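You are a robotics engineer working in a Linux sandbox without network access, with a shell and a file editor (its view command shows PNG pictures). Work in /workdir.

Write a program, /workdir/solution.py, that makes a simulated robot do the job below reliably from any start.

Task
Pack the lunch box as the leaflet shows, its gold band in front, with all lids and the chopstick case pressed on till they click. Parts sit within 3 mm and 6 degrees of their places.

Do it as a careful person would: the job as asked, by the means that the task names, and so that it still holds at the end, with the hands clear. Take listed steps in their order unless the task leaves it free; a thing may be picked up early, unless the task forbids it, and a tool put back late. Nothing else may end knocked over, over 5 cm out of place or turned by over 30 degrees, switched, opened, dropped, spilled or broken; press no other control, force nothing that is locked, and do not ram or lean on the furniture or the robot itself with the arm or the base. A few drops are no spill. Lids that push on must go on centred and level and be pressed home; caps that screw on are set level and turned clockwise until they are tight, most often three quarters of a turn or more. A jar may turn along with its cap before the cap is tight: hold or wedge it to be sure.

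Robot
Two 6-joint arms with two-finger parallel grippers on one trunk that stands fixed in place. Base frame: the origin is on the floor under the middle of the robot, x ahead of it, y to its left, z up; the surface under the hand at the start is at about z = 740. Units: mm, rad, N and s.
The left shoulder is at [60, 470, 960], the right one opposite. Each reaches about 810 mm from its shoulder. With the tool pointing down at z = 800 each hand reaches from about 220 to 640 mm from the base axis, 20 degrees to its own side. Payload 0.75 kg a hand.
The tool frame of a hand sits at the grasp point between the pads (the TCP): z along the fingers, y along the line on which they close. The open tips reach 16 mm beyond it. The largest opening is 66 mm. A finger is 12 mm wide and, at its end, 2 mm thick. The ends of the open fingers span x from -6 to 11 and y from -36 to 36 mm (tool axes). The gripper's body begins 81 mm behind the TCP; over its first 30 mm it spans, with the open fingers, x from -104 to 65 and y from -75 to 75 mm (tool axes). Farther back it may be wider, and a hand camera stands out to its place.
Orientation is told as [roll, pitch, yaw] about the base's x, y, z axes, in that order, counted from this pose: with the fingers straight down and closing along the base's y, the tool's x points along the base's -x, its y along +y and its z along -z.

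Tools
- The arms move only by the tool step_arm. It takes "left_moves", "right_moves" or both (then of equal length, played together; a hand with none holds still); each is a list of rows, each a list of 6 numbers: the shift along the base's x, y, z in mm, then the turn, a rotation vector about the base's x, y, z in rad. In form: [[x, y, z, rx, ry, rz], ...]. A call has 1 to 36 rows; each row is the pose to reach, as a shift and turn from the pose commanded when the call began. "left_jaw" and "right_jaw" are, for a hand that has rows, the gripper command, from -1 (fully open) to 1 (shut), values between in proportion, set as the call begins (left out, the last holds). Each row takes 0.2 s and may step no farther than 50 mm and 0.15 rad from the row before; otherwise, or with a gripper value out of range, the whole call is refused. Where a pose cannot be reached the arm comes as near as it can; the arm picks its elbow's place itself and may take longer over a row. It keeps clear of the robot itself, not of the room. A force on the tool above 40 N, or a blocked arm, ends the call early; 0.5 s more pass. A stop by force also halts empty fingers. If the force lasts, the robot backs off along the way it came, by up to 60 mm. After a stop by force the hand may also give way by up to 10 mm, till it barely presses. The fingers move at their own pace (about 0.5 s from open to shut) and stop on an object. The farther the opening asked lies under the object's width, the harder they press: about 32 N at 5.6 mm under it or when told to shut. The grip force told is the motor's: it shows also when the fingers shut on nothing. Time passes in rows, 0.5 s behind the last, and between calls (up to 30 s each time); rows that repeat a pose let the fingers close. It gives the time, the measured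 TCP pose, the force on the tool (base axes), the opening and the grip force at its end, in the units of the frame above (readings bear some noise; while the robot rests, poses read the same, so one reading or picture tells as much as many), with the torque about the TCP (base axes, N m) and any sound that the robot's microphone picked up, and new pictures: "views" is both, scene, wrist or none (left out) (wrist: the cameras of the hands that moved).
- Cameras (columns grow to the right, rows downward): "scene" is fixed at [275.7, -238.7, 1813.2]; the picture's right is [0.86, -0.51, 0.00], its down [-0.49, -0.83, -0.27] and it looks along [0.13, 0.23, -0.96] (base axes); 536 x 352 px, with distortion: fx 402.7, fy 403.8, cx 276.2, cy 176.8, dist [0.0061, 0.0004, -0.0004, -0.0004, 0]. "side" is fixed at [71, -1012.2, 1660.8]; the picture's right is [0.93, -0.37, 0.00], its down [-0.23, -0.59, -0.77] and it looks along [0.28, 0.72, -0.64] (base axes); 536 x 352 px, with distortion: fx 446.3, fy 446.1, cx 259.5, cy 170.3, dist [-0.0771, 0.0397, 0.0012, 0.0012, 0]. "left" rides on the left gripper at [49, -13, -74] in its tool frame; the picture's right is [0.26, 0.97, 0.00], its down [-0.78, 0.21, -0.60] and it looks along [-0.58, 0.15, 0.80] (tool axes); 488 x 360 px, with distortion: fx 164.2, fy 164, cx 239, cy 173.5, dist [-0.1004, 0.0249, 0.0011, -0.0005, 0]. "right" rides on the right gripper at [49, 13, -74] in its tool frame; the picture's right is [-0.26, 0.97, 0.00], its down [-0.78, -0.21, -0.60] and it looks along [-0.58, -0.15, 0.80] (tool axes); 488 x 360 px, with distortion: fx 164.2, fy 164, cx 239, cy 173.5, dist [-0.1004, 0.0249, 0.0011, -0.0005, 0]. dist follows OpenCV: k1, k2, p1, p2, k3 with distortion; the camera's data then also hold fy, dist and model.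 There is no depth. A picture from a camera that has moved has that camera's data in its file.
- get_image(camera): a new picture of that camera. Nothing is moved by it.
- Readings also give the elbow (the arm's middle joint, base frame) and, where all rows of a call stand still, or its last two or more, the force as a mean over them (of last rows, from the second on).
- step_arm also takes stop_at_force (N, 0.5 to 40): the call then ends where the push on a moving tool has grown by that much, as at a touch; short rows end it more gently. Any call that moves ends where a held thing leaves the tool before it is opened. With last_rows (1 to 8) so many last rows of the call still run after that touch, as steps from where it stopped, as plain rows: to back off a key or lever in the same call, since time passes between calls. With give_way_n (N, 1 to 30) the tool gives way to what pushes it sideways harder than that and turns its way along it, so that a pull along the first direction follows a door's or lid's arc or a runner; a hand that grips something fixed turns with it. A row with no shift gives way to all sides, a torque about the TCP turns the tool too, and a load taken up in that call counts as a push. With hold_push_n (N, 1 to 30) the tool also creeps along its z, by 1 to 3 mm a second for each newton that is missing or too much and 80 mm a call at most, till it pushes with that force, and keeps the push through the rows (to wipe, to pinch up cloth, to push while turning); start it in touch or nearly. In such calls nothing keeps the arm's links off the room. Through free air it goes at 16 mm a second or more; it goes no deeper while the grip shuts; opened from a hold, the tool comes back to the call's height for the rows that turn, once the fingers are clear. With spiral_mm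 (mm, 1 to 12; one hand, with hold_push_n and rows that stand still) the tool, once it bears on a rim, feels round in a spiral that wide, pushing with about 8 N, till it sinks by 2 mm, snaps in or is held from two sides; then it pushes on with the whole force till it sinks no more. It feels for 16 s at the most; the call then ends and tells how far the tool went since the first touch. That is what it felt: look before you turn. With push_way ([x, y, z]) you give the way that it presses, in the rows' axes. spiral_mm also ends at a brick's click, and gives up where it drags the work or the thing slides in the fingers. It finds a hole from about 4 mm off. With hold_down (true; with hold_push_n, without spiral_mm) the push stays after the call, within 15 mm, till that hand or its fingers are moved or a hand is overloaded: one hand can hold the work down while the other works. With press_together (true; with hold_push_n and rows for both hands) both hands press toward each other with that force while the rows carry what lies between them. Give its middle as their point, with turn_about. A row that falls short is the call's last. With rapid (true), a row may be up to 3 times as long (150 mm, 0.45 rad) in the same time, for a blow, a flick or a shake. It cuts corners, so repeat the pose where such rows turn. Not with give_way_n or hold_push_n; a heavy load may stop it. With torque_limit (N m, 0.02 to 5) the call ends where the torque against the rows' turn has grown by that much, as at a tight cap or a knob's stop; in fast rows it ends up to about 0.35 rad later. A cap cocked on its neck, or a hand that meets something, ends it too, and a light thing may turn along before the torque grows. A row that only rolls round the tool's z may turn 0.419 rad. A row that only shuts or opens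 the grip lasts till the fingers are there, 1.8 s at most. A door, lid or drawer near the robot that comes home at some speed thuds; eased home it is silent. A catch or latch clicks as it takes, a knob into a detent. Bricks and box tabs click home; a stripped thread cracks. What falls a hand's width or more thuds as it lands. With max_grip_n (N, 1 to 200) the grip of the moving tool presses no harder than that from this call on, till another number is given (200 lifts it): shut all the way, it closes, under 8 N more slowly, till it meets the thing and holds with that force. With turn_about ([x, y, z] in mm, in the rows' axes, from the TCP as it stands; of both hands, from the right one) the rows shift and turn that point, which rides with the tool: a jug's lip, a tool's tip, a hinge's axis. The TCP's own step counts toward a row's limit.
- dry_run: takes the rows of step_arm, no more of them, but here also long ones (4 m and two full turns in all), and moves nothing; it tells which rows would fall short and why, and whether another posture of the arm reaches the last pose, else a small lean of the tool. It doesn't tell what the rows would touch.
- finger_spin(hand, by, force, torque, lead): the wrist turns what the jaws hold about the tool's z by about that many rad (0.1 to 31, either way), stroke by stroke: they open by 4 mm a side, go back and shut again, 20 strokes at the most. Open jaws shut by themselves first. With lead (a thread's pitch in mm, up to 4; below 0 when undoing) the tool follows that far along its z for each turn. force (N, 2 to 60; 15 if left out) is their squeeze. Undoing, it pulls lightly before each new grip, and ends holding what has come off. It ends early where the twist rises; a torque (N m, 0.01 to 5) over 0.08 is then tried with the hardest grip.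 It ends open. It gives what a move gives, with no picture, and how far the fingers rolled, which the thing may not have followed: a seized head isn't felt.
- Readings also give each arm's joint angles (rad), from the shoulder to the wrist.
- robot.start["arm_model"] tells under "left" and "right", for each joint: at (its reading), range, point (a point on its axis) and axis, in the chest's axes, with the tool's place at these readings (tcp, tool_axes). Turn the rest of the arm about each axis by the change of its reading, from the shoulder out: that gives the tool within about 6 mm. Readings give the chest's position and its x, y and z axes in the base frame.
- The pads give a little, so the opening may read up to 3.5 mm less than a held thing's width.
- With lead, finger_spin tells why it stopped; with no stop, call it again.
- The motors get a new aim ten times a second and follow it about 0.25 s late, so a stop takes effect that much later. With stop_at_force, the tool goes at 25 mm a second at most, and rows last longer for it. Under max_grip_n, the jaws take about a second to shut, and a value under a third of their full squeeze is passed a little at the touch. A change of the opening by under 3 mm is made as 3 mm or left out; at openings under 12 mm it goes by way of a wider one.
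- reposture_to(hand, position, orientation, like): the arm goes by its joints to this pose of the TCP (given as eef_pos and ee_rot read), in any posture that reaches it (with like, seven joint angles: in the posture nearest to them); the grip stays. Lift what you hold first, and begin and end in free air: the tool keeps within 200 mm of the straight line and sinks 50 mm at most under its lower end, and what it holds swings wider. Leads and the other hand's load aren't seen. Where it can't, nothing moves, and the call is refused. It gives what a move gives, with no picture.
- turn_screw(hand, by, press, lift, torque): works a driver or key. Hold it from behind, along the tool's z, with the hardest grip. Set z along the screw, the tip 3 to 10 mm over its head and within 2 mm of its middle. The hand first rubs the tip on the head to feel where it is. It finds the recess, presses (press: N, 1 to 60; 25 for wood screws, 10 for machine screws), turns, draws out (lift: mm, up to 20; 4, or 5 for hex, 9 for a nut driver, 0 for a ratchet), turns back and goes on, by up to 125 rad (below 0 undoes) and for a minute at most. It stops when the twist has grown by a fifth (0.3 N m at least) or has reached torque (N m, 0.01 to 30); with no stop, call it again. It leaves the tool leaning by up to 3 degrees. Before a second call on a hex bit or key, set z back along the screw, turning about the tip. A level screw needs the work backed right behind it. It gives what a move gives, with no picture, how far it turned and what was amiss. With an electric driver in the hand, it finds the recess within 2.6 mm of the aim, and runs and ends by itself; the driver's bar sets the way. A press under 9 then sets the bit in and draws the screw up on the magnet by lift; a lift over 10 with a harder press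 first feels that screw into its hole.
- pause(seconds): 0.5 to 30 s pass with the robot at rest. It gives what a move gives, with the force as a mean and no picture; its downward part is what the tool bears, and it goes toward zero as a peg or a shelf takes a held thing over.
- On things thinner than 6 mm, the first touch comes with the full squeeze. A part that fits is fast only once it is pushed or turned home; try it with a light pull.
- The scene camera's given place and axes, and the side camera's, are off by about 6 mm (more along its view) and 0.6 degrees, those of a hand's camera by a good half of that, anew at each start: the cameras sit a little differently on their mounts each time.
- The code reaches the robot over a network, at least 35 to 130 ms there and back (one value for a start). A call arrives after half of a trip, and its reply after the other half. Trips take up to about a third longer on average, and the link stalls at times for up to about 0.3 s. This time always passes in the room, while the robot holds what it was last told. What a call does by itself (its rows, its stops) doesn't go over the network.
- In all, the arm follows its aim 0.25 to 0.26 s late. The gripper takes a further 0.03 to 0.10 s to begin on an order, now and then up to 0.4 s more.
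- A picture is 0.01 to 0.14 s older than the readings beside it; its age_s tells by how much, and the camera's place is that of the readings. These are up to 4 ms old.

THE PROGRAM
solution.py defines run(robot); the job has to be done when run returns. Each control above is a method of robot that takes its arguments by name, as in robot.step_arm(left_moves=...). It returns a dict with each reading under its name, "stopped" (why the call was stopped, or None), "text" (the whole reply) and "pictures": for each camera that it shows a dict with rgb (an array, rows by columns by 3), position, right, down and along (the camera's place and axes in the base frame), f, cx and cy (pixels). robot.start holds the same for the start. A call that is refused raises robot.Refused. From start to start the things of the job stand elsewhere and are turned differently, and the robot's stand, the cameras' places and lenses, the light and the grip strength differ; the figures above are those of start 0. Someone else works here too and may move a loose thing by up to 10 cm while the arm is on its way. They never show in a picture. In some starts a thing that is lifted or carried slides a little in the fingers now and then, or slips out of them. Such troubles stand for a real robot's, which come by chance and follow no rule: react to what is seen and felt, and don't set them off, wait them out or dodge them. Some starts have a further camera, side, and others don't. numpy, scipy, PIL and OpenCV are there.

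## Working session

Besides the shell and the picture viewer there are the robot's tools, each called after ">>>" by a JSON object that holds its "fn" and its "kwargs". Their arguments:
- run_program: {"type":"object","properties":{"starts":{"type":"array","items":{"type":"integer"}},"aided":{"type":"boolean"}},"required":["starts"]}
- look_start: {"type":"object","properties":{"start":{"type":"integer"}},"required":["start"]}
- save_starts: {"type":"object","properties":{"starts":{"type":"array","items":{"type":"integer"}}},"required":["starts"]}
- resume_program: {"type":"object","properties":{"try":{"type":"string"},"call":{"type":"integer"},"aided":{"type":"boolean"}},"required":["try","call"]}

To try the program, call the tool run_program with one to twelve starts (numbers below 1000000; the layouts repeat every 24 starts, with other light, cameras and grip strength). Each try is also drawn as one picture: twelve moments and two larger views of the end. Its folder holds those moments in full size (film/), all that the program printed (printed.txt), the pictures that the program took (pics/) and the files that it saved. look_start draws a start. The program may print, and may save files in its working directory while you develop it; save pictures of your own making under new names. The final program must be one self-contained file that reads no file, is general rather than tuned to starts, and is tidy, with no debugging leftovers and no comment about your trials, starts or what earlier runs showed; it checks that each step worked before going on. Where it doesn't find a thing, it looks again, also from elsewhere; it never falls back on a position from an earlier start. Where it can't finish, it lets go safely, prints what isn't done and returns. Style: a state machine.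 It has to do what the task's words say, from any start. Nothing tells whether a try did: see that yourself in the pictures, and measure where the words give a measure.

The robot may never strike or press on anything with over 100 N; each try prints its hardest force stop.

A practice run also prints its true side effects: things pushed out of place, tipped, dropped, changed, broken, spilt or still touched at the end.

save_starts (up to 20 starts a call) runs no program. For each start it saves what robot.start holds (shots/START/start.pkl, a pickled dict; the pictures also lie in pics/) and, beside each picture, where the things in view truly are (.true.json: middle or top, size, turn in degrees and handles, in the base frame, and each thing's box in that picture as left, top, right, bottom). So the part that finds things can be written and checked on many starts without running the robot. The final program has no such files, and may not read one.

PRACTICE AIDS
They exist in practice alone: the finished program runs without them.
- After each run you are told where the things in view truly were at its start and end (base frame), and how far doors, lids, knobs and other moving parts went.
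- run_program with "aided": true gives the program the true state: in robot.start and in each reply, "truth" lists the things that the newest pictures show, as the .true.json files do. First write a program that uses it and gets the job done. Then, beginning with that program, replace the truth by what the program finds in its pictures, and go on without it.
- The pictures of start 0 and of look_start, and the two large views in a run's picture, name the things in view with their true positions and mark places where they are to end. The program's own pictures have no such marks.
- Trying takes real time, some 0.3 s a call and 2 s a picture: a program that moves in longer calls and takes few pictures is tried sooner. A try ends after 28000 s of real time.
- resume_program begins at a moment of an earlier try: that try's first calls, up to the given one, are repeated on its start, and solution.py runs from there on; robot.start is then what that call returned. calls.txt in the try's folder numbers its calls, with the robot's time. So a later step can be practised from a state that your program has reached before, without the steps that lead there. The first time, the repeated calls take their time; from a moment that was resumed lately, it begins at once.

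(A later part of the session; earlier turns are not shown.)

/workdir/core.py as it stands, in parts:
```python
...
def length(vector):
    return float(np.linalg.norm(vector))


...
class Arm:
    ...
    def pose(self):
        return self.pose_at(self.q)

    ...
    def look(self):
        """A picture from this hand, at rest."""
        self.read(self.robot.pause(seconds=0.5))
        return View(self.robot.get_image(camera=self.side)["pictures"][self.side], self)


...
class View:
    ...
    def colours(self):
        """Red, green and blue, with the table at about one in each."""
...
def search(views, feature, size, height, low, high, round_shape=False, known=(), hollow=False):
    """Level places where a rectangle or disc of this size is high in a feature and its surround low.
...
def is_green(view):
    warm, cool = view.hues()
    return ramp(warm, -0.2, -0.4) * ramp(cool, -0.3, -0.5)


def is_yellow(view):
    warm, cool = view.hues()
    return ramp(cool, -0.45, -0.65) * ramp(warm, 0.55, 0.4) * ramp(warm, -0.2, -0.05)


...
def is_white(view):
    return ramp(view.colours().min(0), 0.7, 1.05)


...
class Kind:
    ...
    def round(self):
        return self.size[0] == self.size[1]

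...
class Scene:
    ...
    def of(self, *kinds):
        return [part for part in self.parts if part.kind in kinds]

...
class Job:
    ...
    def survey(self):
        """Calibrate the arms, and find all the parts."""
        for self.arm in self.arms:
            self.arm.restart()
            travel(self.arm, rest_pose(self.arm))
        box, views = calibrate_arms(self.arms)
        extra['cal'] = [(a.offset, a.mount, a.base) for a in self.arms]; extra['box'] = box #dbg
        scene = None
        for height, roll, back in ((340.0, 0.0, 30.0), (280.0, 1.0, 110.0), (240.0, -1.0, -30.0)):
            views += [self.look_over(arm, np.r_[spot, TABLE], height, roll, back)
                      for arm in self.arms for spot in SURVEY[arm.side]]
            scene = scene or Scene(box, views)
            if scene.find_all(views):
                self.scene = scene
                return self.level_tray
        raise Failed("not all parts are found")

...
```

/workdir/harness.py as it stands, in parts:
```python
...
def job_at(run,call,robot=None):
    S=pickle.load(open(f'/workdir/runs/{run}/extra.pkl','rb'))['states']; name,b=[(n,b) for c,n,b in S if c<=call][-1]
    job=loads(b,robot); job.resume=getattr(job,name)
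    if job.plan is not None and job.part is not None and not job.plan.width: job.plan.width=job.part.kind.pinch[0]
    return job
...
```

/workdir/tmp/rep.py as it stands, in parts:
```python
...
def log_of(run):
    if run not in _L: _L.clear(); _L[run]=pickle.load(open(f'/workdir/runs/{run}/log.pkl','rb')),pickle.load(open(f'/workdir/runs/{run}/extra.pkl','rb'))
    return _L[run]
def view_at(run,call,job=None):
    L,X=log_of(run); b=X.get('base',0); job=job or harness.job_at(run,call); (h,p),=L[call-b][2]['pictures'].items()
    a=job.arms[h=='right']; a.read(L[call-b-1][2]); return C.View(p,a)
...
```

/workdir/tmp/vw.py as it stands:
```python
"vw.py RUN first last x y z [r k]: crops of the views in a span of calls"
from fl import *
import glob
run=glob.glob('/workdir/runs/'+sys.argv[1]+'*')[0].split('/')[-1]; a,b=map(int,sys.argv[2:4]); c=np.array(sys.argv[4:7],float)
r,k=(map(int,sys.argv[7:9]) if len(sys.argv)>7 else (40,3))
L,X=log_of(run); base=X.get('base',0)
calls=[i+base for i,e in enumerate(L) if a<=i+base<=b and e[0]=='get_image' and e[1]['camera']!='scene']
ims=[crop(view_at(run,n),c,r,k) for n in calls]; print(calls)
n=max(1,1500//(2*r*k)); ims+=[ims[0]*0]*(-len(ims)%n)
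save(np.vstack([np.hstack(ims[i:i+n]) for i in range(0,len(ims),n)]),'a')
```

```bash
cd /workdir; grep -n "astray" src/*.py | cut -c1-170; awk '/def next_step/,/def is_all_but_there/' src/i_job.py; awk '/def search_fallen/,/def finish/' src/i_job.py
```

```text
src/e_parts.py:134:    astray: np.ndarray = None   # the point near which it may have fallen since
src/g_plan.py:120:    if (part.kind in (CUP, CUP_LID) or part.astray is not None) and not scene.lid.packed:
src/g_plan.py:122:    if part.kind.edible or part.astray is not None:
src/i_job.py:241:                    and other.astray is None and distance(before, self.part.pose) < 160
src/i_job.py:253:        if part.astray is None:
src/i_job.py:322:        part.astray = before[0]
src/i_job.py:326:        """The pose of a part that may lie any way up: round where it went astray, or else anywhere on the table."""
src/i_job.py:328:        for spot in (part.astray[:2],) + SURVEY["left"] + SURVEY["right"]:
src/i_job.py:475:        if final and part.astray is None and self.is_all_but_there():
src/i_job.py:496:        if part.astray is not None:
src/i_job.py:526:        if part.astray is None and part is not self.scene.lid and beyond(part.pose[0], self.scene.box, BOX) < 0:
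src/i_job.py:528:        return self.next_step if part.astray is None and self.find_part(part) else self.search_fallen
src/i_job.py:798:        """Find a part that has gone astray.  If it stands, it is packed as ever; else plan how to set it right."""
src/i_job.py:803:            part.pose, part.astray = flat_pose(*pose[0][:2], ground, yaw_of(pose)), None
src/i_job.py:813:        part.astray, part.rescues = pose[0], part.rescues + 1
src/i_job.py:848:        part.astray = (plan.onward or plan).goal[0] if part.kind.round else None
src/i_job.py:902:            self.taken, part.astray = False, None if part.clicked else arm.pose[0]
    def next_step(self):
        if not self.box_ready:
            return self.clear_way if self.station else self.choose_station
        last, self.part = self.part, next((part for part in self.scene.parts if not part.packed), None)
        if self.part is self.scene.lid and last is not self.part and self.reviews < 3:
            return self.review
        return self.approach if self.part else self.finish

    def review(self):
        """Look into the box once more before it is shut; what no longer sits in its place is packed anew."""
        self.reviews += 1
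        self.find_box()
        parts = [part for part in self.scene.parts[:-2] if part.kind is not CUP and part.flaw is None]
        seen = self.see_contents(parts, [self.look_across(arm) for arm in self.nearest_first(self.scene.box[0])])
        for part in parts:
            part.packed = part in seen and self.flaw(part, 2.0 + 0.15 * self.reviews) is None
            say('REVIEW', part.kind.name, compose(inverse(self.scene.place_of(part)), part.pose)[0], part.packed) #dbg
        return self.next_step

    def choose_transfer(self):
        """Plan the next move of the part in work; tells whether there is one."""
        part, scene = self.part, self.scene
        goals = [scene.place_of(part)] if self.box_ready else parking(scene, part)
        plan, direct = plan_route(scene, self.arms, part, goals)
        if plan.arm is not None:
            self.adopt(plan, direct and self.box_ready)
        return plan.arm is not None

    def adopt(self, plan, final):
        """Make this the move of the part in work, tied to what it starts from and to what it ends on."""
        part, scene = self.part, self.scene
        self.plan, self.goal_checked, plan.final = plan, False, final
        if final and part.astray is None and self.is_all_but_there():
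            plan.base = part
        elif final:
            plan.base = None if part.clicked else part.base
        elif beyond(plan.goal[0], scene.lid.pose, BOX_LID.size) < 0:
            plan.base = scene.lid
        self.lie = compose(inverse(part.pose), plan.start)
        self.seat = compose(inverse(plan.base.pose if plan.base else scene.box), plan.goal)
        say('  short', plan.base is part, distance(plan.start, plan.goal), swivel(plan.start, plan.goal)) #dbg
        say('plan', plan.arm.side, round(plan.effort, 1), apply(plan.grip, PAD), np.round(np.degrees(np.arccos(-plan.grip[1][2, 2]))), plan.final) #dbg

    def is_all_but_there(self):
    def search_fallen(self):
        """Find a part that has gone astray.  If it stands, it is packed as ever; else plan how to set it right."""
        part, scene = self.part, self.scene
        pose, home = self.find_fallen(part), part.pose
        ground = scene.ground(part, pose[0])
        if pose[1][2, 2] > 0.995 and abs(pose[0][2] - ground) < 4:
            part.pose, part.astray = flat_pose(*pose[0][:2], ground, yaw_of(pose)), None
            view = self.look_close(self.arm, part) if part.kind.round else self.look_over(self.arm, pose[0], 230.0)
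            if self.see_part(part, view) and self.choose_transfer():
                return self.next_step
        part.pose = home
        return self.rescue(pose)

    def rescue(self, pose):
        """Plan to take the part from this pose by any grip: a long one to its place, a small one to a free spot."""
        part, scene = self.part, self.scene
        part.astray, part.rescues = pose[0], part.rescues + 1
        free = parking(scene, part) + [part.pose] * (distance(part.pose, pose) > 12)
        places = free if part.kind.round else [scene.place_of(part)]
        plan = plan_rescue(self.arms, part, pose, places, scene.solids([part]))
        if plan.arm is None or part.rescues > 6:
            raise Failed(f"no hand can take the {part.kind.name} as it lies")
        self.adopt(plan, not part.kind.round)
        return self.pick_up

    def pick_up(self):
        """Take the part in work as it lies, feeling the way down along the fingers."""
        part, plan, arm = self.part, self.plan, self.plan.arm
        solids, tool = self.scene.solids([part]), compose(plan.start, plan.grip)
        opening = opening_for(raised(tool, 6), plan.width, solids)
        top = apply(plan.start, BODIES[part.kind])[:, 2].max()
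        hands = ((way, apply(backed(tool, way), hand_points(OPEN))) for way in np.arange(20.0, 300.0, 3.0))
        way = next(way for way, hand in hands if hand[:, 2].min() > top + 4 and clearance(hand, solids) > 3)
        self.use(arm)
        travel(arm, raised(backed(tool, way), 30), 930.0)
        arm.settle(backed(tool, way), within=2.0)
        pose = refit_body(part.kind, arm.look(), plan.start, 2.5, 0.03)
        tool = compose(pose, plan.grip)
        arm.grip(opening)
        arm.settle(backed(tool, way), within=1.2)
        arm.sink(way - 8, 7.0, 4.0, way=tool[1][:, 2])
        arm.nudge(tool, PAD, within=1.0, tries=3, axes=tool[1])
        arm.sink(min((tool[0] - arm.pose[0]) @ tool[1][:, 2] + 1, 14), 5.0, way=tool[1][:, 2])
        self.taken = length(tool[0] - arm.pose[0]) < 9 and self.close_on(plan, pose, part.kind.squeeze)
        if not self.taken:
            arm.grip(opening)
            arm.move(backed(tool, way), pace=8)
            arm.grip(OPEN)
            return self.search_fallen
        arm.move(raised(tool, 20), pace=7)
        arm.move(raised(tool, max(self.above(tool, plan.grip)[0][2] - tool[0][2], 25.0)), pace=15)
        part.astray = (plan.onward or plan).goal[0] if part.kind.round else None
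        return self.carry

    def hand_over(self):
        """Pass the held part to the other hand in the air, and bring both hands back to pointing down."""
        give, take = self.plan, self.plan.onward
        take.arm.grip(OPEN)
        for hand in (give, take):
            travel(hand.arm, hub_pose(hand.arm), 930.0, pace=25)
        for hand in (give, take):
            hand.arm.swing(aside(hand.arm, compose(give.goal, hand.grip)))
        with contextlib.suppress(Stopped):
            self.meet(give, take)
        passed = take.arm.shut and take.holds
        if passed:
            self.adopt(take, give.final)
        else:
            take.grip = backed(take.grip, -2.0)
        empty, self.arm = give if passed else take, self.plan.arm
        tool = compose(give.goal, empty.grip)
        empty.arm.grip(min(empty.width + 20, OPEN), rows=4)
        empty.arm.move(backed(tool, 70.0), aside(empty.arm, tool), pace=10)
        empty.arm.grip(OPEN)
        for arm in (empty.arm, self.arm):
            arm.swing(hub_pose(arm))
        return self.carry if passed else self.recover

    def meet(self, give, take):
        """The one hand holds the part out; the other measures it, and shuts on it.

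        From so near and straight on, the outline of a round part tells neither its distance nor its tilt.
        """
        kind, taker = self.part.kind, take.arm
        give.arm.reach(compose(give.goal, give.grip), PAD)
        pose = compose(give.arm.pose, inverse(give.grip))
        for way, across, turned in ((70.0, 5.0, 0.15), (35.0, 2.0, 0.06)):
            spread = (np.array([across, across, 0.1]), 0.01) if kind.round else (across, turned)
            taker.reach(backed(compose(pose, take.grip), way), PAD)
            pose = refit_body(kind, taker.look(), pose, *spread)
        taker.grip(min(take.width + 20, OPEN))
        taker.reach(compose(pose, take.grip), PAD)
        self.close_on(take, pose, kind.squeeze)

    # ---- states: when things go wrong, and the end

    def recover(self):
        """After a stop: go on with the part if it is still in the hand, else look for it."""
        part, arm = self.part, self.arm
        self.stops += 1
        if self.stops > 12 or self.scene is None:
            raise Failed("a hand keeps running into something")
        if self.holding() and arm is self.plan.arm:
            return self.release if arm.clicked and part.kind.snaps else self.try_again
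        if self.taken and arm is self.plan.arm:
            self.taken, part.astray = False, None if part.clicked else arm.pose[0]
        elif arm.shut and arm.width > 0.7:
            arm.grip(18, rows=4)
        if part and self.plan and arm is self.plan.arm:
            self.note_click()
        arm.move(raised(arm.pose, max(self.above(arm.pose, room=25.0)[0][2] - arm.pose[0][2], 10.0)), pace=12)
        arm.grip(OPEN)
        arm.restart()
        if self.holding():
            return self.carry
        if part is not self.scene.lid:
            self.find_box()
        return self.search_part if part else self.next_step

    def finish(self):
```

```bash
cd /workdir; grep -v "nudge\|sink\|rock\|cand \|skin" runs/059_start313/dbg.txt | tail -22 | cut -c1-150; awk '/^def locate_fallen/,/^def hide_walls/' src/h_fallen.py | head -70
```

```text
[820 1504s] STATE search_fallen rice roll
[838 1530s]   level 0.17 0.32
[838 1530s] fallen? 0.32 (array([536.1, 289.3, 771.2]), array([-0.6, -0.1, -0.8]))
[856 1565s]   level 0.22 0.39
[856 1565s] fallen? 0.39 (array([445.8, -68.4, 770.9]), array([ 0.9, -0.2,  0.3]))
[875 1605s] box right [0.7 2.1 0.1 0.1] 0.94 51 42.1
[875 1605s]   level 0.15 0.35
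[875 1605s] FALLEN rice roll 0.35 (array([ 473.5, -124.9,  774.1]), 104)
[894 1642s]   level 0.2 0.29
[894 1642s] fallen? 0.29 (array([528.1, 297. , 773.1]), array([-0.5, -0.3, -0.8]))
[912 1677s]   level 0.28 0.47
[912 1677s] fallen? 0.47 (array([741.2, 254.1, 770.3]), array([ 0.7, -0.5, -0.5]))
[930 1712s]   level 0.35 0.42
[930 1712s] FALLEN rice roll 0.35 (array([767.5, 190.8, 763.1]), 180)
[949 1753s]   level 0.23 0.31
[949 1753s] fallen? 0.23 (array([ 485.6, -121.4,  763.1]), array([-0., -0., -1.]))
[967 1790s]   level 0.2 0.2
[967 1790s] fallen? 0.2 (array([ 466.8, -312.6,  763. ]), array([ 0., -0., -1.]))
[985 1826s]   level 0.0 0.25
[985 1826s] fallen? 0.25 (array([ 583.8, -420.5,  769.1]), array([ 0.4,  0.9, -0.3]))
[985 1826s] FAILED the rice roll is not found again
[985 1826s] STATE finish rice roll
def locate_fallen(scene, part, views, spot, span):
    """How well, and in what pose, these views most clearly show a part that lies any way up, within span of a spot."""
    kind, middle, low, high = part.kind, middle_of(part.kind), spot - span, spot + span
    others = [other for other in scene.parts if other is not part and other is not scene.lid]
    for view, other in itertools.product(views, others):
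        if other.kind.colour is kind.colour:
            view.hide(apply(other.pose, BODIES[other.kind]), view.hidden, margin=1)
    twins = [(other.pose[0], 22.0) for other in others if other.kind is kind]
    features = {CUP: (whiteness, is_kimchi), RICE: (is_white, is_nori)}.get(kind, (kind.colour,))
    sizes = [(34, 34)] if kind.round else [kind.patch[:2]] + [(kind.size[0], 40)] * kind.slots
    spots = [found for feature, size, height in itertools.product(features, sizes, (12.0, 35.0, 65.0))
             for _, found in search(views, feature, size, TABLE + height, low, high, kind.round, twins)[:3]]
    sights = [sight for view in views for sight in body_sights(kind, view)]
    middles = np.array([apply(other.pose, middle_of(other.kind)) for other in others if other.kind.round])

    def worth(fit):
        centre, lowest = apply(fit.pose, middle), apply(fit.pose, BODIES[kind])[:, 2].min()
        if lowest < TABLE - 5 or np.linalg.norm(middles - centre, axis=1).min() < 12:
            return 0.0
        alone = kind.round and np.linalg.norm((middles - centre)[:, :2], axis=1).min() > 40
        hovers = alone and scene.ground(part, centre) + 9 < lowest < TABLE + BOX[2] - 10
        return (0.7 if hovers else 1.0) * fit.support * fit.count / (fit.count + 25)
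    starts = [(point - heading @ tumble @ middle, heading @ tumble)
              for point, heading in spots for tumble in tumbles(kind)]
    fits = [fit_body(kind, sights, start, 15.0, 0.5) for start in starts]
    if not fits:
        return 0.0, None
    best = max(fits, key=worth)
    steps = np.vstack([np.eye(6), -np.eye(6)]) * [6, 6, 6, 0.2, 0.2, 0.2]
    for pose in (best.pose, rolled(kind, best.pose, np.pi))[:1 + (kind is CUP)]:
        fits += [fit_body(kind, sights, nudged(pose, step), 8.0, 0.3, (8, 5, 3, 2)) for step in steps]
    best = max(fits, key=worth)
    if kind.round:
        centre = apply(best.pose, middle)
        level = flat_pose(*centre[:2], scene.ground(part, centre))
        for pose in (level, rolled(kind, level, np.pi))[:1 + (kind is CUP)]:
            fit = fit_body(kind, sights, pose, np.array([3.0, 3.0, 0.3]), 1e-3, (5, 3, 2))
            say('  level', round(worth(fit), 2), round(worth(best), 2)) #dbg
            best = fit if worth(fit) > worth(best) - 0.08 else best
    extra['spots'] = spots #dbg
    pose = right_way_up(part, views, best.pose)
    return worth(best), raised(pose, max(TABLE - apply(pose, BODIES[kind])[:, 2].min(), 0.0))


def loose_grips(kind, pose):
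    """(effort, width, the tool's pose in the part's frame) for each way to hold a part that lies in this pose."""
    pinches = [(side * np.eye(3)[1], kind.pinch[0]) for side in (1, -1)]
    if kind.round:
        pinches = [(rot_z(yaw)[:, 0], kind.pinch[0]) for yaw in np.radians(np.arange(0, 360, 15))]
    if kind.slots or kind in (RICE, CUP_LID):
        pinches += [(side * UP, kind.size[2]) for side in (1, -1)]
    offsets = (20, -20, 40, -40, 60, -60, 75, -75) if kind.slots else (0,)
    found = []
    for (closing, width), lean, offset in itertools.product(pinches, np.radians(np.arange(-40, 51, 10)), offsets):
        down = -pose[1][2] + (pose[1][2] @ closing) * closing
        if length(down) > 0.7:
            tool = np.array([np.cross(closing, down) / length(down), closing, down / length(down)]).T @ rot_y(lean)
            effort = (np.arccos(np.clip(-pose[1][2] @ tool[:, 2], -1, 1)) / 0.3) ** 2 + (offset / 40) ** 2
            point = middle_of(kind) + [offset, 0, 0]
            found += [(effort + more, width, backed((point - tool @ PAD, tool), back))
                      for back, more in ((0.0, 0.0), (2.5, 0.3), (6.0, 1.0), (12.0, -0.5))
                      if back < 7 or width < 24 and kind is not CASE]
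    return sorted(found, key=FIRST)


def hand_gap(grips, widths):
    """The least distance between two hands with these poses and openings."""
    gaps = []
    for one, other in ((0, 1), (1, 0)):
        points = apply(compose(inverse(grips[one]), grips[other]), hand_points(widths[other]))
```

```bash
cd /workdir/tmp; python vw.py 059_start313 819 838 404 268 760 40 3; grep -n "def is_nori" -A4 ../src/*.py; grep -n "def body_sights" -A16 ../src/h_fallen.py; grep -n "def right_way_up" -A22 ../src/h_fallen.py
```

```text
[820, 823, 826, 829, 832, 835, 838]
../src/h_fallen.py:22:def is_nori(view):
../src/h_fallen.py-23-    warm, cool = (cv2.GaussianBlur(hue, (0, 0), 0.8) for hue in view.hues())
../src/h_fallen.py-24-    return ramp(view.colours().max(0), 0.6, 0.45) * ramp(warm, 0.08, -0.1) * ramp(cool, -0.05, -0.3)
../src/h_fallen.py-25-
../src/h_fallen.py-26-
27:def body_sights(kind, view):
28-    """A whole part's silhouette in this view; of a pale one, also the rim of the end that faces the camera."""
29-    body = BODIES[kind]
30-
31-    def silhouette(eye):
32-        return kind.outline(eye) if kind is BOX_LID else hull_outline(body, eye, 2.5 if kind.round else 5.0)
33-
34-    def flank(eye):
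35-        """The silhouette, but for where it runs along the end that the eye sees."""
36-        outline = silhouette(eye)
37-        on_end = abs(outline[:, 0, 2] - np.clip(eye[2], 0, kind.size[2])) <= 0.1
38-        return outline[~on_end] if abs(eye[2] - 11) > 30 else outline
39-
40-    def rim(radius, height):
41-        """The outline of a circle on the top or on the underside, for an eye on that side."""
42-        way = 1 if height else -1
43-        return lambda eye: hull_outline(lathe((radius, height)), eye)[:None if way * (eye[2] - height) > 22 else 0]
97:def right_way_up(part, views, pose):
98-    """A fitted pose, turned over if the views show that its top is on the other side."""
99-    kind, both = part.kind, (pose, rolled(part.kind, pose, np.pi))
100-    if kind.slots:
101-        notch = np.array([[0.0, 0.0, z] for z in np.arange(28.0, 43.0) - 25 * (kind is SHORT_DIVIDER)])
102-        return min(both, key=lambda pose: sum(shade(redness(view), view, pose, notch) for view in views))
103-    if not kind.round:
104-        return max((rolled(kind, pose, step * np.pi / 2) for step in range(4)), key=lambda pose: pose[1][2, 2])
105-    centre = apply(pose, middle_of(kind))
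106-
107-    def facing(option):
108-        view, pose = option
109-        ray = view.camera[0] - centre
110-        return pose[1][:, 2] @ ray / length(ray) - length(ray) / 1000
111-    options = sorted(itertools.product(views, both), key=facing, reverse=True)
112-    level = flat_pose(*centre - middle_of(kind))
113-    if kind.edible and not (kind is RICE and abs(pose[1][2, 2]) < 0.9):
114-        top = max(views, key=lambda view: facing((view, level)))
115-        if shows_top(part, top, level):
116-            return level if kind is CHICKEN else max(both, key=lambda pose: pose[1][2, 2])
117-    for view, pose in options[:3 if kind.edible else 1]:
118-        if shows_top(part, view, pose):
119-            return pose
```

View /workdir/tmp/a.png

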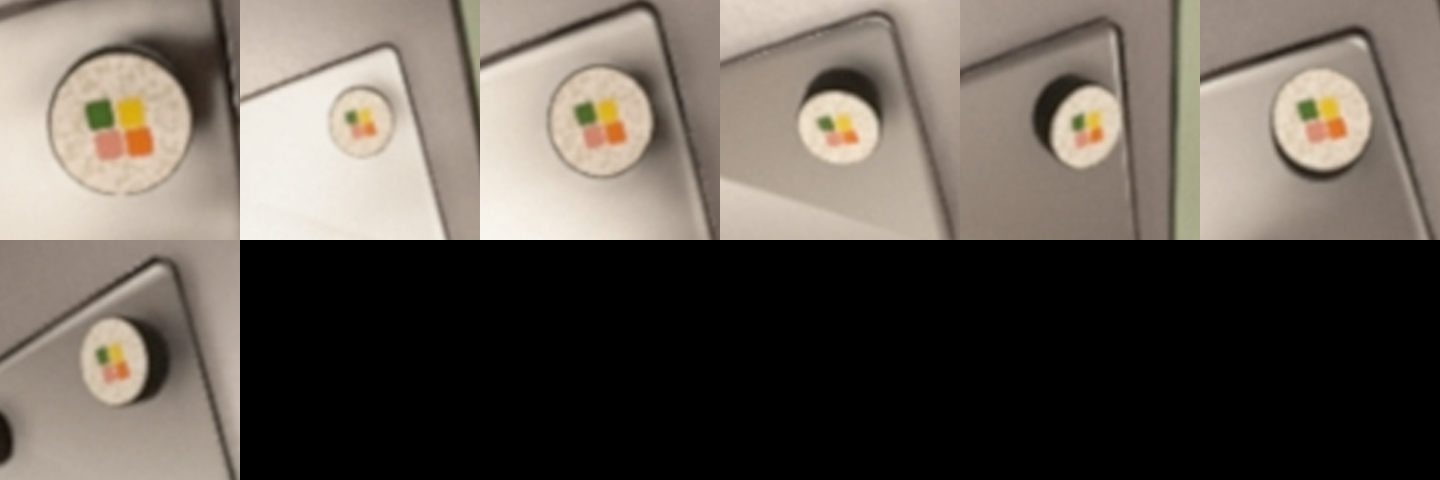

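```bash
cd /workdir; grep -n "\.colour\b\|\.patch\|is_white" src/*.py | cut -c1-140; cd tmp; cat > t2.py <<'P'
from rep import *
import glob,os
def is_filling(view):
    near=np.ones((7,7),np.uint8)
    return cv2.dilate(C.is_green(view),near)*cv2.dilate(C.is_yellow(view),near)
for d in sorted(glob.glob('/workdir/runs/0[345]*')):
    run=os.path.basename(d)
    if run[:3] not in ('036','041','049','051','056','059'): continue
    L,X=log_of(run); end=[c for c,n,b in X['states'] if n=='level_tray'][0]; job=harness.job_at(run,end)
    V=[view_at(run,c,job) for c in range(1,end+1) if L[c][0]=='get_image' and L[c][1]['camera']!='scene']
    T=[p.pose[0] for p in job.scene.of(C.RICE)]; out=run+f' {len(V)}'
    for f,s in ((C.is_white,42),(is_filling,20)):
        c=C.search(V,f,(s,s),767,C.WORK_LOW,C.WORK_HIGH,True)
        true=[max([(round(k,2),round(float(C.length((p[0]-t)[:2])))) for k,p in c if C.length((p[0]-t)[:2])<12]+[(0,0)]) for t in T]
        false=[(round(k,2),p[0][:2].round().astype(int).tolist()) for k,p in c if min(C.length((p[0]-t)[:2]) for t in T)>=12][:1]
        out+=f' | {true} {false}'
    print(out.replace('_start',' ').replace(', ',','),flush=True)
P
timeout 560 python t2.py
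```

```text
src/e_parts.py:29:def is_white(view):
src/e_parts.py:114:RICE = Kind("rice roll", (44, 44, 23), is_white, (42, 42, 23),
src/f_scene.py:126:        known = [(other.pose[0], kind.patch[0] / 2 + 2) for other in others if other.kind is kind]
src/f_scene.py:127:        height = kind.patch[2] + (TABLE + 4 if part.pose is None else self.ground(part, part.pose[0]))
src/f_scene.py:128:        found = search(views, kind.colour, kind.patch[:2], height, low, high, kind.round, known)
src/h_fallen.py:51:    return [Sight(view, kind.colour(view) if kind is CUP_LID else kind.edges(view), silhouette)]
src/h_fallen.py:136:        if other.kind.colour is kind.colour:
src/h_fallen.py:139:    features = {CUP: (whiteness, is_kimchi), RICE: (is_white, is_nori)}.get(kind, (kind.colour,))
src/h_fallen.py:140:    sizes = [(34, 34)] if kind.round else [kind.patch[:2]] + [(kind.size[0], 40)] * kind.slots
src/i_job.py:339:                closer = locate_fallen(self.scene, part, views, middle[:2], max(kind.patch[:2]) / 2 + 45)
036 100 27 | [(0.59,3),(0.58,3)] [(0.68,[700,-607])] | [(0.18,6),(0.12,4)] []
036 101 27 | [(0.54,5),(0.5,4)] [(0.55,[553,458])] | [(0.17,6),(0.17,7)] [(0.16,[808,-304])]
036 102 27 | [(0.54,3),(0.53,5)] [(0.56,[772,128])] | [(0.17,6),(0.17,6)] []
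036 103 27 | [(0.55,4),(0.41,6)] [(0.73,[649,-613])] | [(0.11,5),(0.15,7)] []
036 104 27 | [(0.48,5),(0.37,6)] [(0.69,[694,-610])] | [(0.19,7),(0.24,5)] []
036 105 27 | [(0.5,5),(0.43,4)] [(0.65,[649,-631])] | [(0.13,5),(0.15,5)] [(0.18,[808,-127])]
036 106 27 | [(0.45,4),(0.49,3)] [(0.51,[607,95])] | [(0.19,3),(0.26,7)] [(0.23,[799,-253])]
036 107 27 | [(0.53,4),(0.54,2)] [(0.57,[721,239])] | [(0.18,7),(0.17,5)] []
041 200 27 | [(0.58,4),(0.47,4)] [(0.66,[694,-610])] | [(0,0),(0.11,6)] []
041 201 27 | [(0.56,5),(0.51,3)] [(0.68,[652,-631])] | [(0,0),(0,0)] [(0.16,[808,-133])]
041 202 27 | [(0.6,2),(0.54,4)] [(0.53,[610,95])] | [(0.2,7),(0.18,5)] [(0.11,[799,-262])]
041 203 27 | [(0.52,4),(0.52,4)] [(0.56,[721,236])] | [(0.24,6),(0.21,5)] []
041 204 27 | [(0.56,1),(0.48,5)] [(0.59,[733,47])] | [(0.25,6),(0.27,6)] []
041 205 27 | [(0.55,3),(0.5,4)] [(0.65,[646,-505])] | [(0.12,4),(0.15,8)] [(0.1,[730,-64])]
041 206 27 | [(0.56,5),(0.53,2)] [(0.61,[643,-559])] | [(0.14,6),(0.17,6)] [(0.18,[778,-22])]
041 207 27 | [(0.5,4),(0.5,4)] [(0.65,[643,-640])] | [(0.24,5),(0.29,4)] [(0.16,[787,-262])]
049 208 27 | [(0.58,3),(0.55,4)] [(0.55,[685,143])] | [(0,0),(0,0)] [(0.1,[814,-208])]
049 209 27 | [(0.61,4),(0.57,3)] [(0.69,[697,-610])] | [(0,0),(0,0)] []
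049 210 27 | [(0.55,4),(0.55,3)] [(0.54,[730,101])] | [(0.17,4),(0.19,5)] []
049 211 27 | [(0.56,3),(0.53,5)] [(0.55,[775,125])] | [(0,0),(0,0)] []
049 212 27 | [(0.62,3),(0.57,4)] [(0.52,[817,155])] | [(0,0),(0.16,6)] [(0.2,[811,-109])]
049 213 27 | [(0.5,4),(0.48,2)] [(0.47,[589,-4])] | [(0.2,4),(0.28,4)] []
049 214 27 | [(0.55,2),(0.52,4)] [(0.53,[694,77])] | [(0.11,7),(0.1,6)] []
049 215 27 | [(0.58,2),(0.53,4)] [(0.6,[769,191])] | [(0.23,6),(0.27,6)] []
051 216 27 | [(0.55,3),(0.49,3)] [(0.6,[730,140])] | [(0,0),(0,0)] []
051 217 27 | [(0.61,2),(0.59,2)] [(0.59,[649,512])] | [(0.21,3),(0.14,7)] [(0.19,[817,-76])]
051 218 27 | [(0.6,3),(0.59,3)] [(0.58,[724,-13])] | [(0.11,5),(0.19,5)] []
051 219 27 | [(0.59,1),(0.54,3)] [(0.6,[652,-502])] | [(0.26,5),(0.18,5)] []
051 220 27 | [(0.59,4),(0.57,4)] [(0.62,[697,-604])] | [(0.26,6),(0.22,5)] []
051 221 27 | [(0.54,3),(0.51,4)] [(0.51,[625,23])] | [(0.18,6),(0.15,6)] []
051 222 27 | [(0.5,3),(0.47,4)] [(0.56,[775,128])] | [(0,0),(0,0)] []
051 223 27 | [(0.59,2),(0.48,6)] [(0.73,[649,-610])] | [(0.15,7),(0.21,5)] [(0.1,[787,-244])]
051 300 27 | [(0.56,1),(0.5,5)] [(0.58,[733,44])] | [(0.16,4),(0.13,6)] []
051 301 27 | [(0.51,5),(0.48,5)] [(0.59,[646,-505])] | [(0.18,4),(0.25,7)] []
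051 302 27 | [(0.5,4),(0.47,4)] [(0.69,[643,-556])] | [(0.16,7),(0.16,6)] [(0.13,[775,-22])]
051 303 27 | [(0.54,4),(0.53,5)] [(0.54,[640,-640])] | [(0,0),(0,0)] [(0.13,[784,-211])]
056 304 27 | [(0.66,2),(0.63,4)] [(0.39,[658,-241])] | [(0,0),(0,0)] [(0.19,[817,-211])]
056 305 27 | [(0.6,4),(0.57,3)] [(0.72,[694,-613])] | [(0,0),(0,0)] []
056 306 27 | [(0.45,3),(0.44,5)] [(0.55,[730,98])] | [(0.1,4),(0.1,6)] []
056 307 27 | [(0.54,3),(0.49,3)] [(0.64,[649,515])] | [(0,0),(0,0)] []
056 308 27 | [(0.58,4),(0.55,3)] [(0.48,[607,215])] | [(0.17,5),(0.2,6)] []
056 309 27 | [(0.58,4),(0.57,1)] [(0.53,[553,464])] | [(0.17,5),(0.27,7)] [(0.14,[817,-325])]
056 310 27 | [(0.52,2),(0.49,3)] [(0.5,[700,80])] | [(0.15,7),(0,0)] []
056 311 27 | [(0.58,2),(0.52,4)] [(0.57,[772,191])] | [(0.12,6),(0.13,6)] []
059 312 27 | [(0.52,3),(0.49,3)] [(0.66,[754,-610])] | [(0,0),(0.13,5)] []
059 313 27 | [(0.41,5),(0.39,3)] [(0.45,[736,251])] | [(0,0),(0,0)] []
059 314 27 | [(0.52,3),(0.5,3)] [(0.59,[724,-13])] | [(0.25,6),(0.38,6)] []
059 315 27 | [(0.62,1),(0.58,3)] [(0.54,[652,-505])] | [(0,0),(0,0)] []
059 316 27 | [(0.58,4),(0.58,4)] [(0.73,[697,-613])] | [(0.2,4),(0.2,6)] [(0.16,[808,-211])]
059 317 27 | [(0.58,3),(0.54,5)] [(0.51,[625,20])] | [(0.15,6),(0.13,7)] [(0.25,[808,-301])]
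059 318 27 | [(0.53,4),(0.52,5)] [(0.58,[772,125])] | [(0,0),(0,0)] []
059 319 27 | [(0.56,4),(0.44,3)] [(0.74,[649,-610])] | [(0.17,5),(0.24,5)] []
059 320 27 | [(0.53,5),(0.43,4)] [(0.67,[694,-610])] | [(0.13,6),(0.18,5)] []
059 321 27 | [(0.53,5),(0.47,3)] [(0.67,[649,-547])] | [(0,0),(0,0)] [(0.17,[805,-139])]
059 322 27 | [(0.62,1),(0.58,4)] [(0.49,[607,95])] | [(0,0),(0,0)] [(0.21,[787,-199])]
059 323 27 | [(0.6,1),(0.6,3)] [(0.6,[721,236])] | [(0.21,6),(0.17,5)] []
```

```bash
cd /workdir/tmp; cat > t3.py <<'P'
from rep import *
import glob,os
R=C.ramp
def chroma(v): return np.ptp(v.colours(),axis=0)
def f1(v): return R(chroma(v),0.2,0.5)
def f2(v):
    c=v.colours(); return R(c[:2].max(0)-c[2],0.15,0.45)
def f3(v): return f2(v)-0.5*C.is_white(v)
def f4(v):
    k=cv2.getStructuringElement(cv2.MORPH_ELLIPSE,(15,15))
    return f2(v)*cv2.morphologyEx(R(v.colours().min(0),0.55,0.9),cv2.MORPH_CLOSE,k)
res={}
for d in sorted(glob.glob('/workdir/runs/0[345]*'))[::1]:
    run=os.path.basename(d)
    if run[:3] not in ('036','051','059'): continue
    L,X=log_of(run); end=[c for c,n,b in X['states'] if n=='level_tray'][0]; job=harness.job_at(run,end)
    V=[view_at(run,c,job) for c in range(1,end+1) if L[c][0]=='get_image' and L[c][1]['camera']!='scene']
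    T=[p.pose[0] for p in job.scene.of(C.RICE)]
    for f in (f1,f2,f3,f4):
        c=C.search(V,f,(20,20),767,C.WORK_LOW,C.WORK_HIGH,True)
        true=[max([(k,float(C.length((p[0]-t)[:2]))) for k,p in c if C.length((p[0]-t)[:2])<12]+[(0,0)]) for t in T]
        false=[k for k,p in c if min(C.length((p[0]-t)[:2]) for t in T)>=12]
        res.setdefault(f.__name__,[]).append((min(true)[0],max(t[1] for t in true),false[0] if false else 0,sum(k>min(true)[0] for k in false)))
for n,r in res.items():
    r=np.array(r); print(n,'true',np.percentile(r[:,0],[0,10,50,100]),'off',r[:,1].max().round(1),'false',np.percentile(r[:,2],[0,50,90,100]),'above',r[:,3].astype(int))
P
timeout 570 python t3.py
```

```text
f1 true [0.  0.7 0.8 0.8] off 4.2 false [0.9 0.9 0.9 0.9] above [2 2 2 2 2 2 2 3 2 2 2 2 5 3 2 2 2 2 2 2 2 2 2 7 2 2 2 2 2 2 6 2]
f2 true [0.6 0.8 0.8 0.9] off 4.2 false [0.9 0.9 0.9 0.9] above [2 2 2 2 2 2 2 2 2 2 2 2 2 2 2 2 2 2 2 2 2 2 1 5 2 2 2 2 2 2 3 2]
f3 true [0.8 0.9 1.  1.1] off 3.8 false [1.  1.1 1.1 1.1] above [2 1 2 2 2 1 0 2 2 2 0 1 2 3 2 0 2 1 1 1 1 2 0 4 2 1 2 1 2 2 3 2]
f4 true [0.6 0.7 0.8 0.9] off 4.2 false [0.5 0.6 0.7 0.7] above [0 0 0 0 0 0 0 0 0 0 0 0 0 0 0 0 0 0 0 0 0 0 0 1 0 0 0 0 0 0 0 0]
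```

```bash
cd /workdir; ls; wc -l src/*; cat tmp/ed.py; cat tmp/t3.py
```

```text
__pycache__
core.py
dev.py
final.py
harness.py
kin.py
pics
runs
shots
solution.py
src
start0
tmp
   115 src/a_base.py
   259 src/b_arm.py
     2 src/build.sh
   290 src/c_view.py
   192 src/d_box.py
   235 src/e_parts.py
   195 src/f_scene.py
     7 src/final.sh
   233 src/g_plan.py
   262 src/h_fallen.py
   932 src/i_job.py
  2722 total
import os
os.chdir('/workdir/src')
def sub(f,*pairs):
    s=open(f).read()
    for a,b in pairs:
        assert s.count(a)==1,(f,a,s.count(a)); s=s.replace(a,b)
    open(f,'w').write(s)
def cut(f,a,b,new):
    s=open(f).read(); i=s.index(a); j=s.index(b,i) if b else len(s); open(f,'w').write(s[:i]+new+s[j:])
from rep import *
import glob,os
R=C.ramp
def chroma(v): return np.ptp(v.colours(),axis=0)
def f1(v): return R(chroma(v),0.2,0.5)
def f2(v):
    c=v.colours(); return R(c[:2].max(0)-c[2],0.15,0.45)
def f3(v): return f2(v)-0.5*C.is_white(v)
def f4(v):
    k=cv2.getStructuringElement(cv2.MORPH_ELLIPSE,(15,15))
    return f2(v)*cv2.morphologyEx(R(v.colours().min(0),0.55,0.9),cv2.MORPH_CLOSE,k)
res={}
for d in sorted(glob.glob('/workdir/runs/0[345]*'))[::1]:
    run=os.path.basename(d)
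    if run[:3] not in ('036','051','059'): continue
    L,X=log_of(run); end=[c for c,n,b in X['states'] if n=='level_tray'][0]; job=harness.job_at(run,end)
    V=[view_at(run,c,job) for c in range(1,end+1) if L[c][0]=='get_image' and L[c][1]['camera']!='scene']
    T=[p.pose[0] for p in job.scene.of(C.RICE)]
    for f in (f1,f2,f3,f4):
        c=C.search(V,f,(20,20),767,C.WORK_LOW,C.WORK_HIGH,True)
        true=[max([(k,float(C.length((p[0]-t)[:2]))) for k,p in c if C.length((p[0]-t)[:2])<12]+[(0,0)]) for t in T]
        false=[k for k,p in c if min(C.length((p[0]-t)[:2]) for t in T)>=12]
        res.setdefault(f.__name__,[]).append((min(true)[0],max(t[1] for t in true),false[0] if false else 0,sum(k>min(true)[0] for k in false)))
for n,r in res.items():
    r=np.array(r); print(n,'true',np.percentile(r[:,0],[0,10,50,100]),'off',r[:,1].max().round(1),'false',np.percentile(r[:,2],[0,50,90,100]),'above',r[:,3].astype(int))
```

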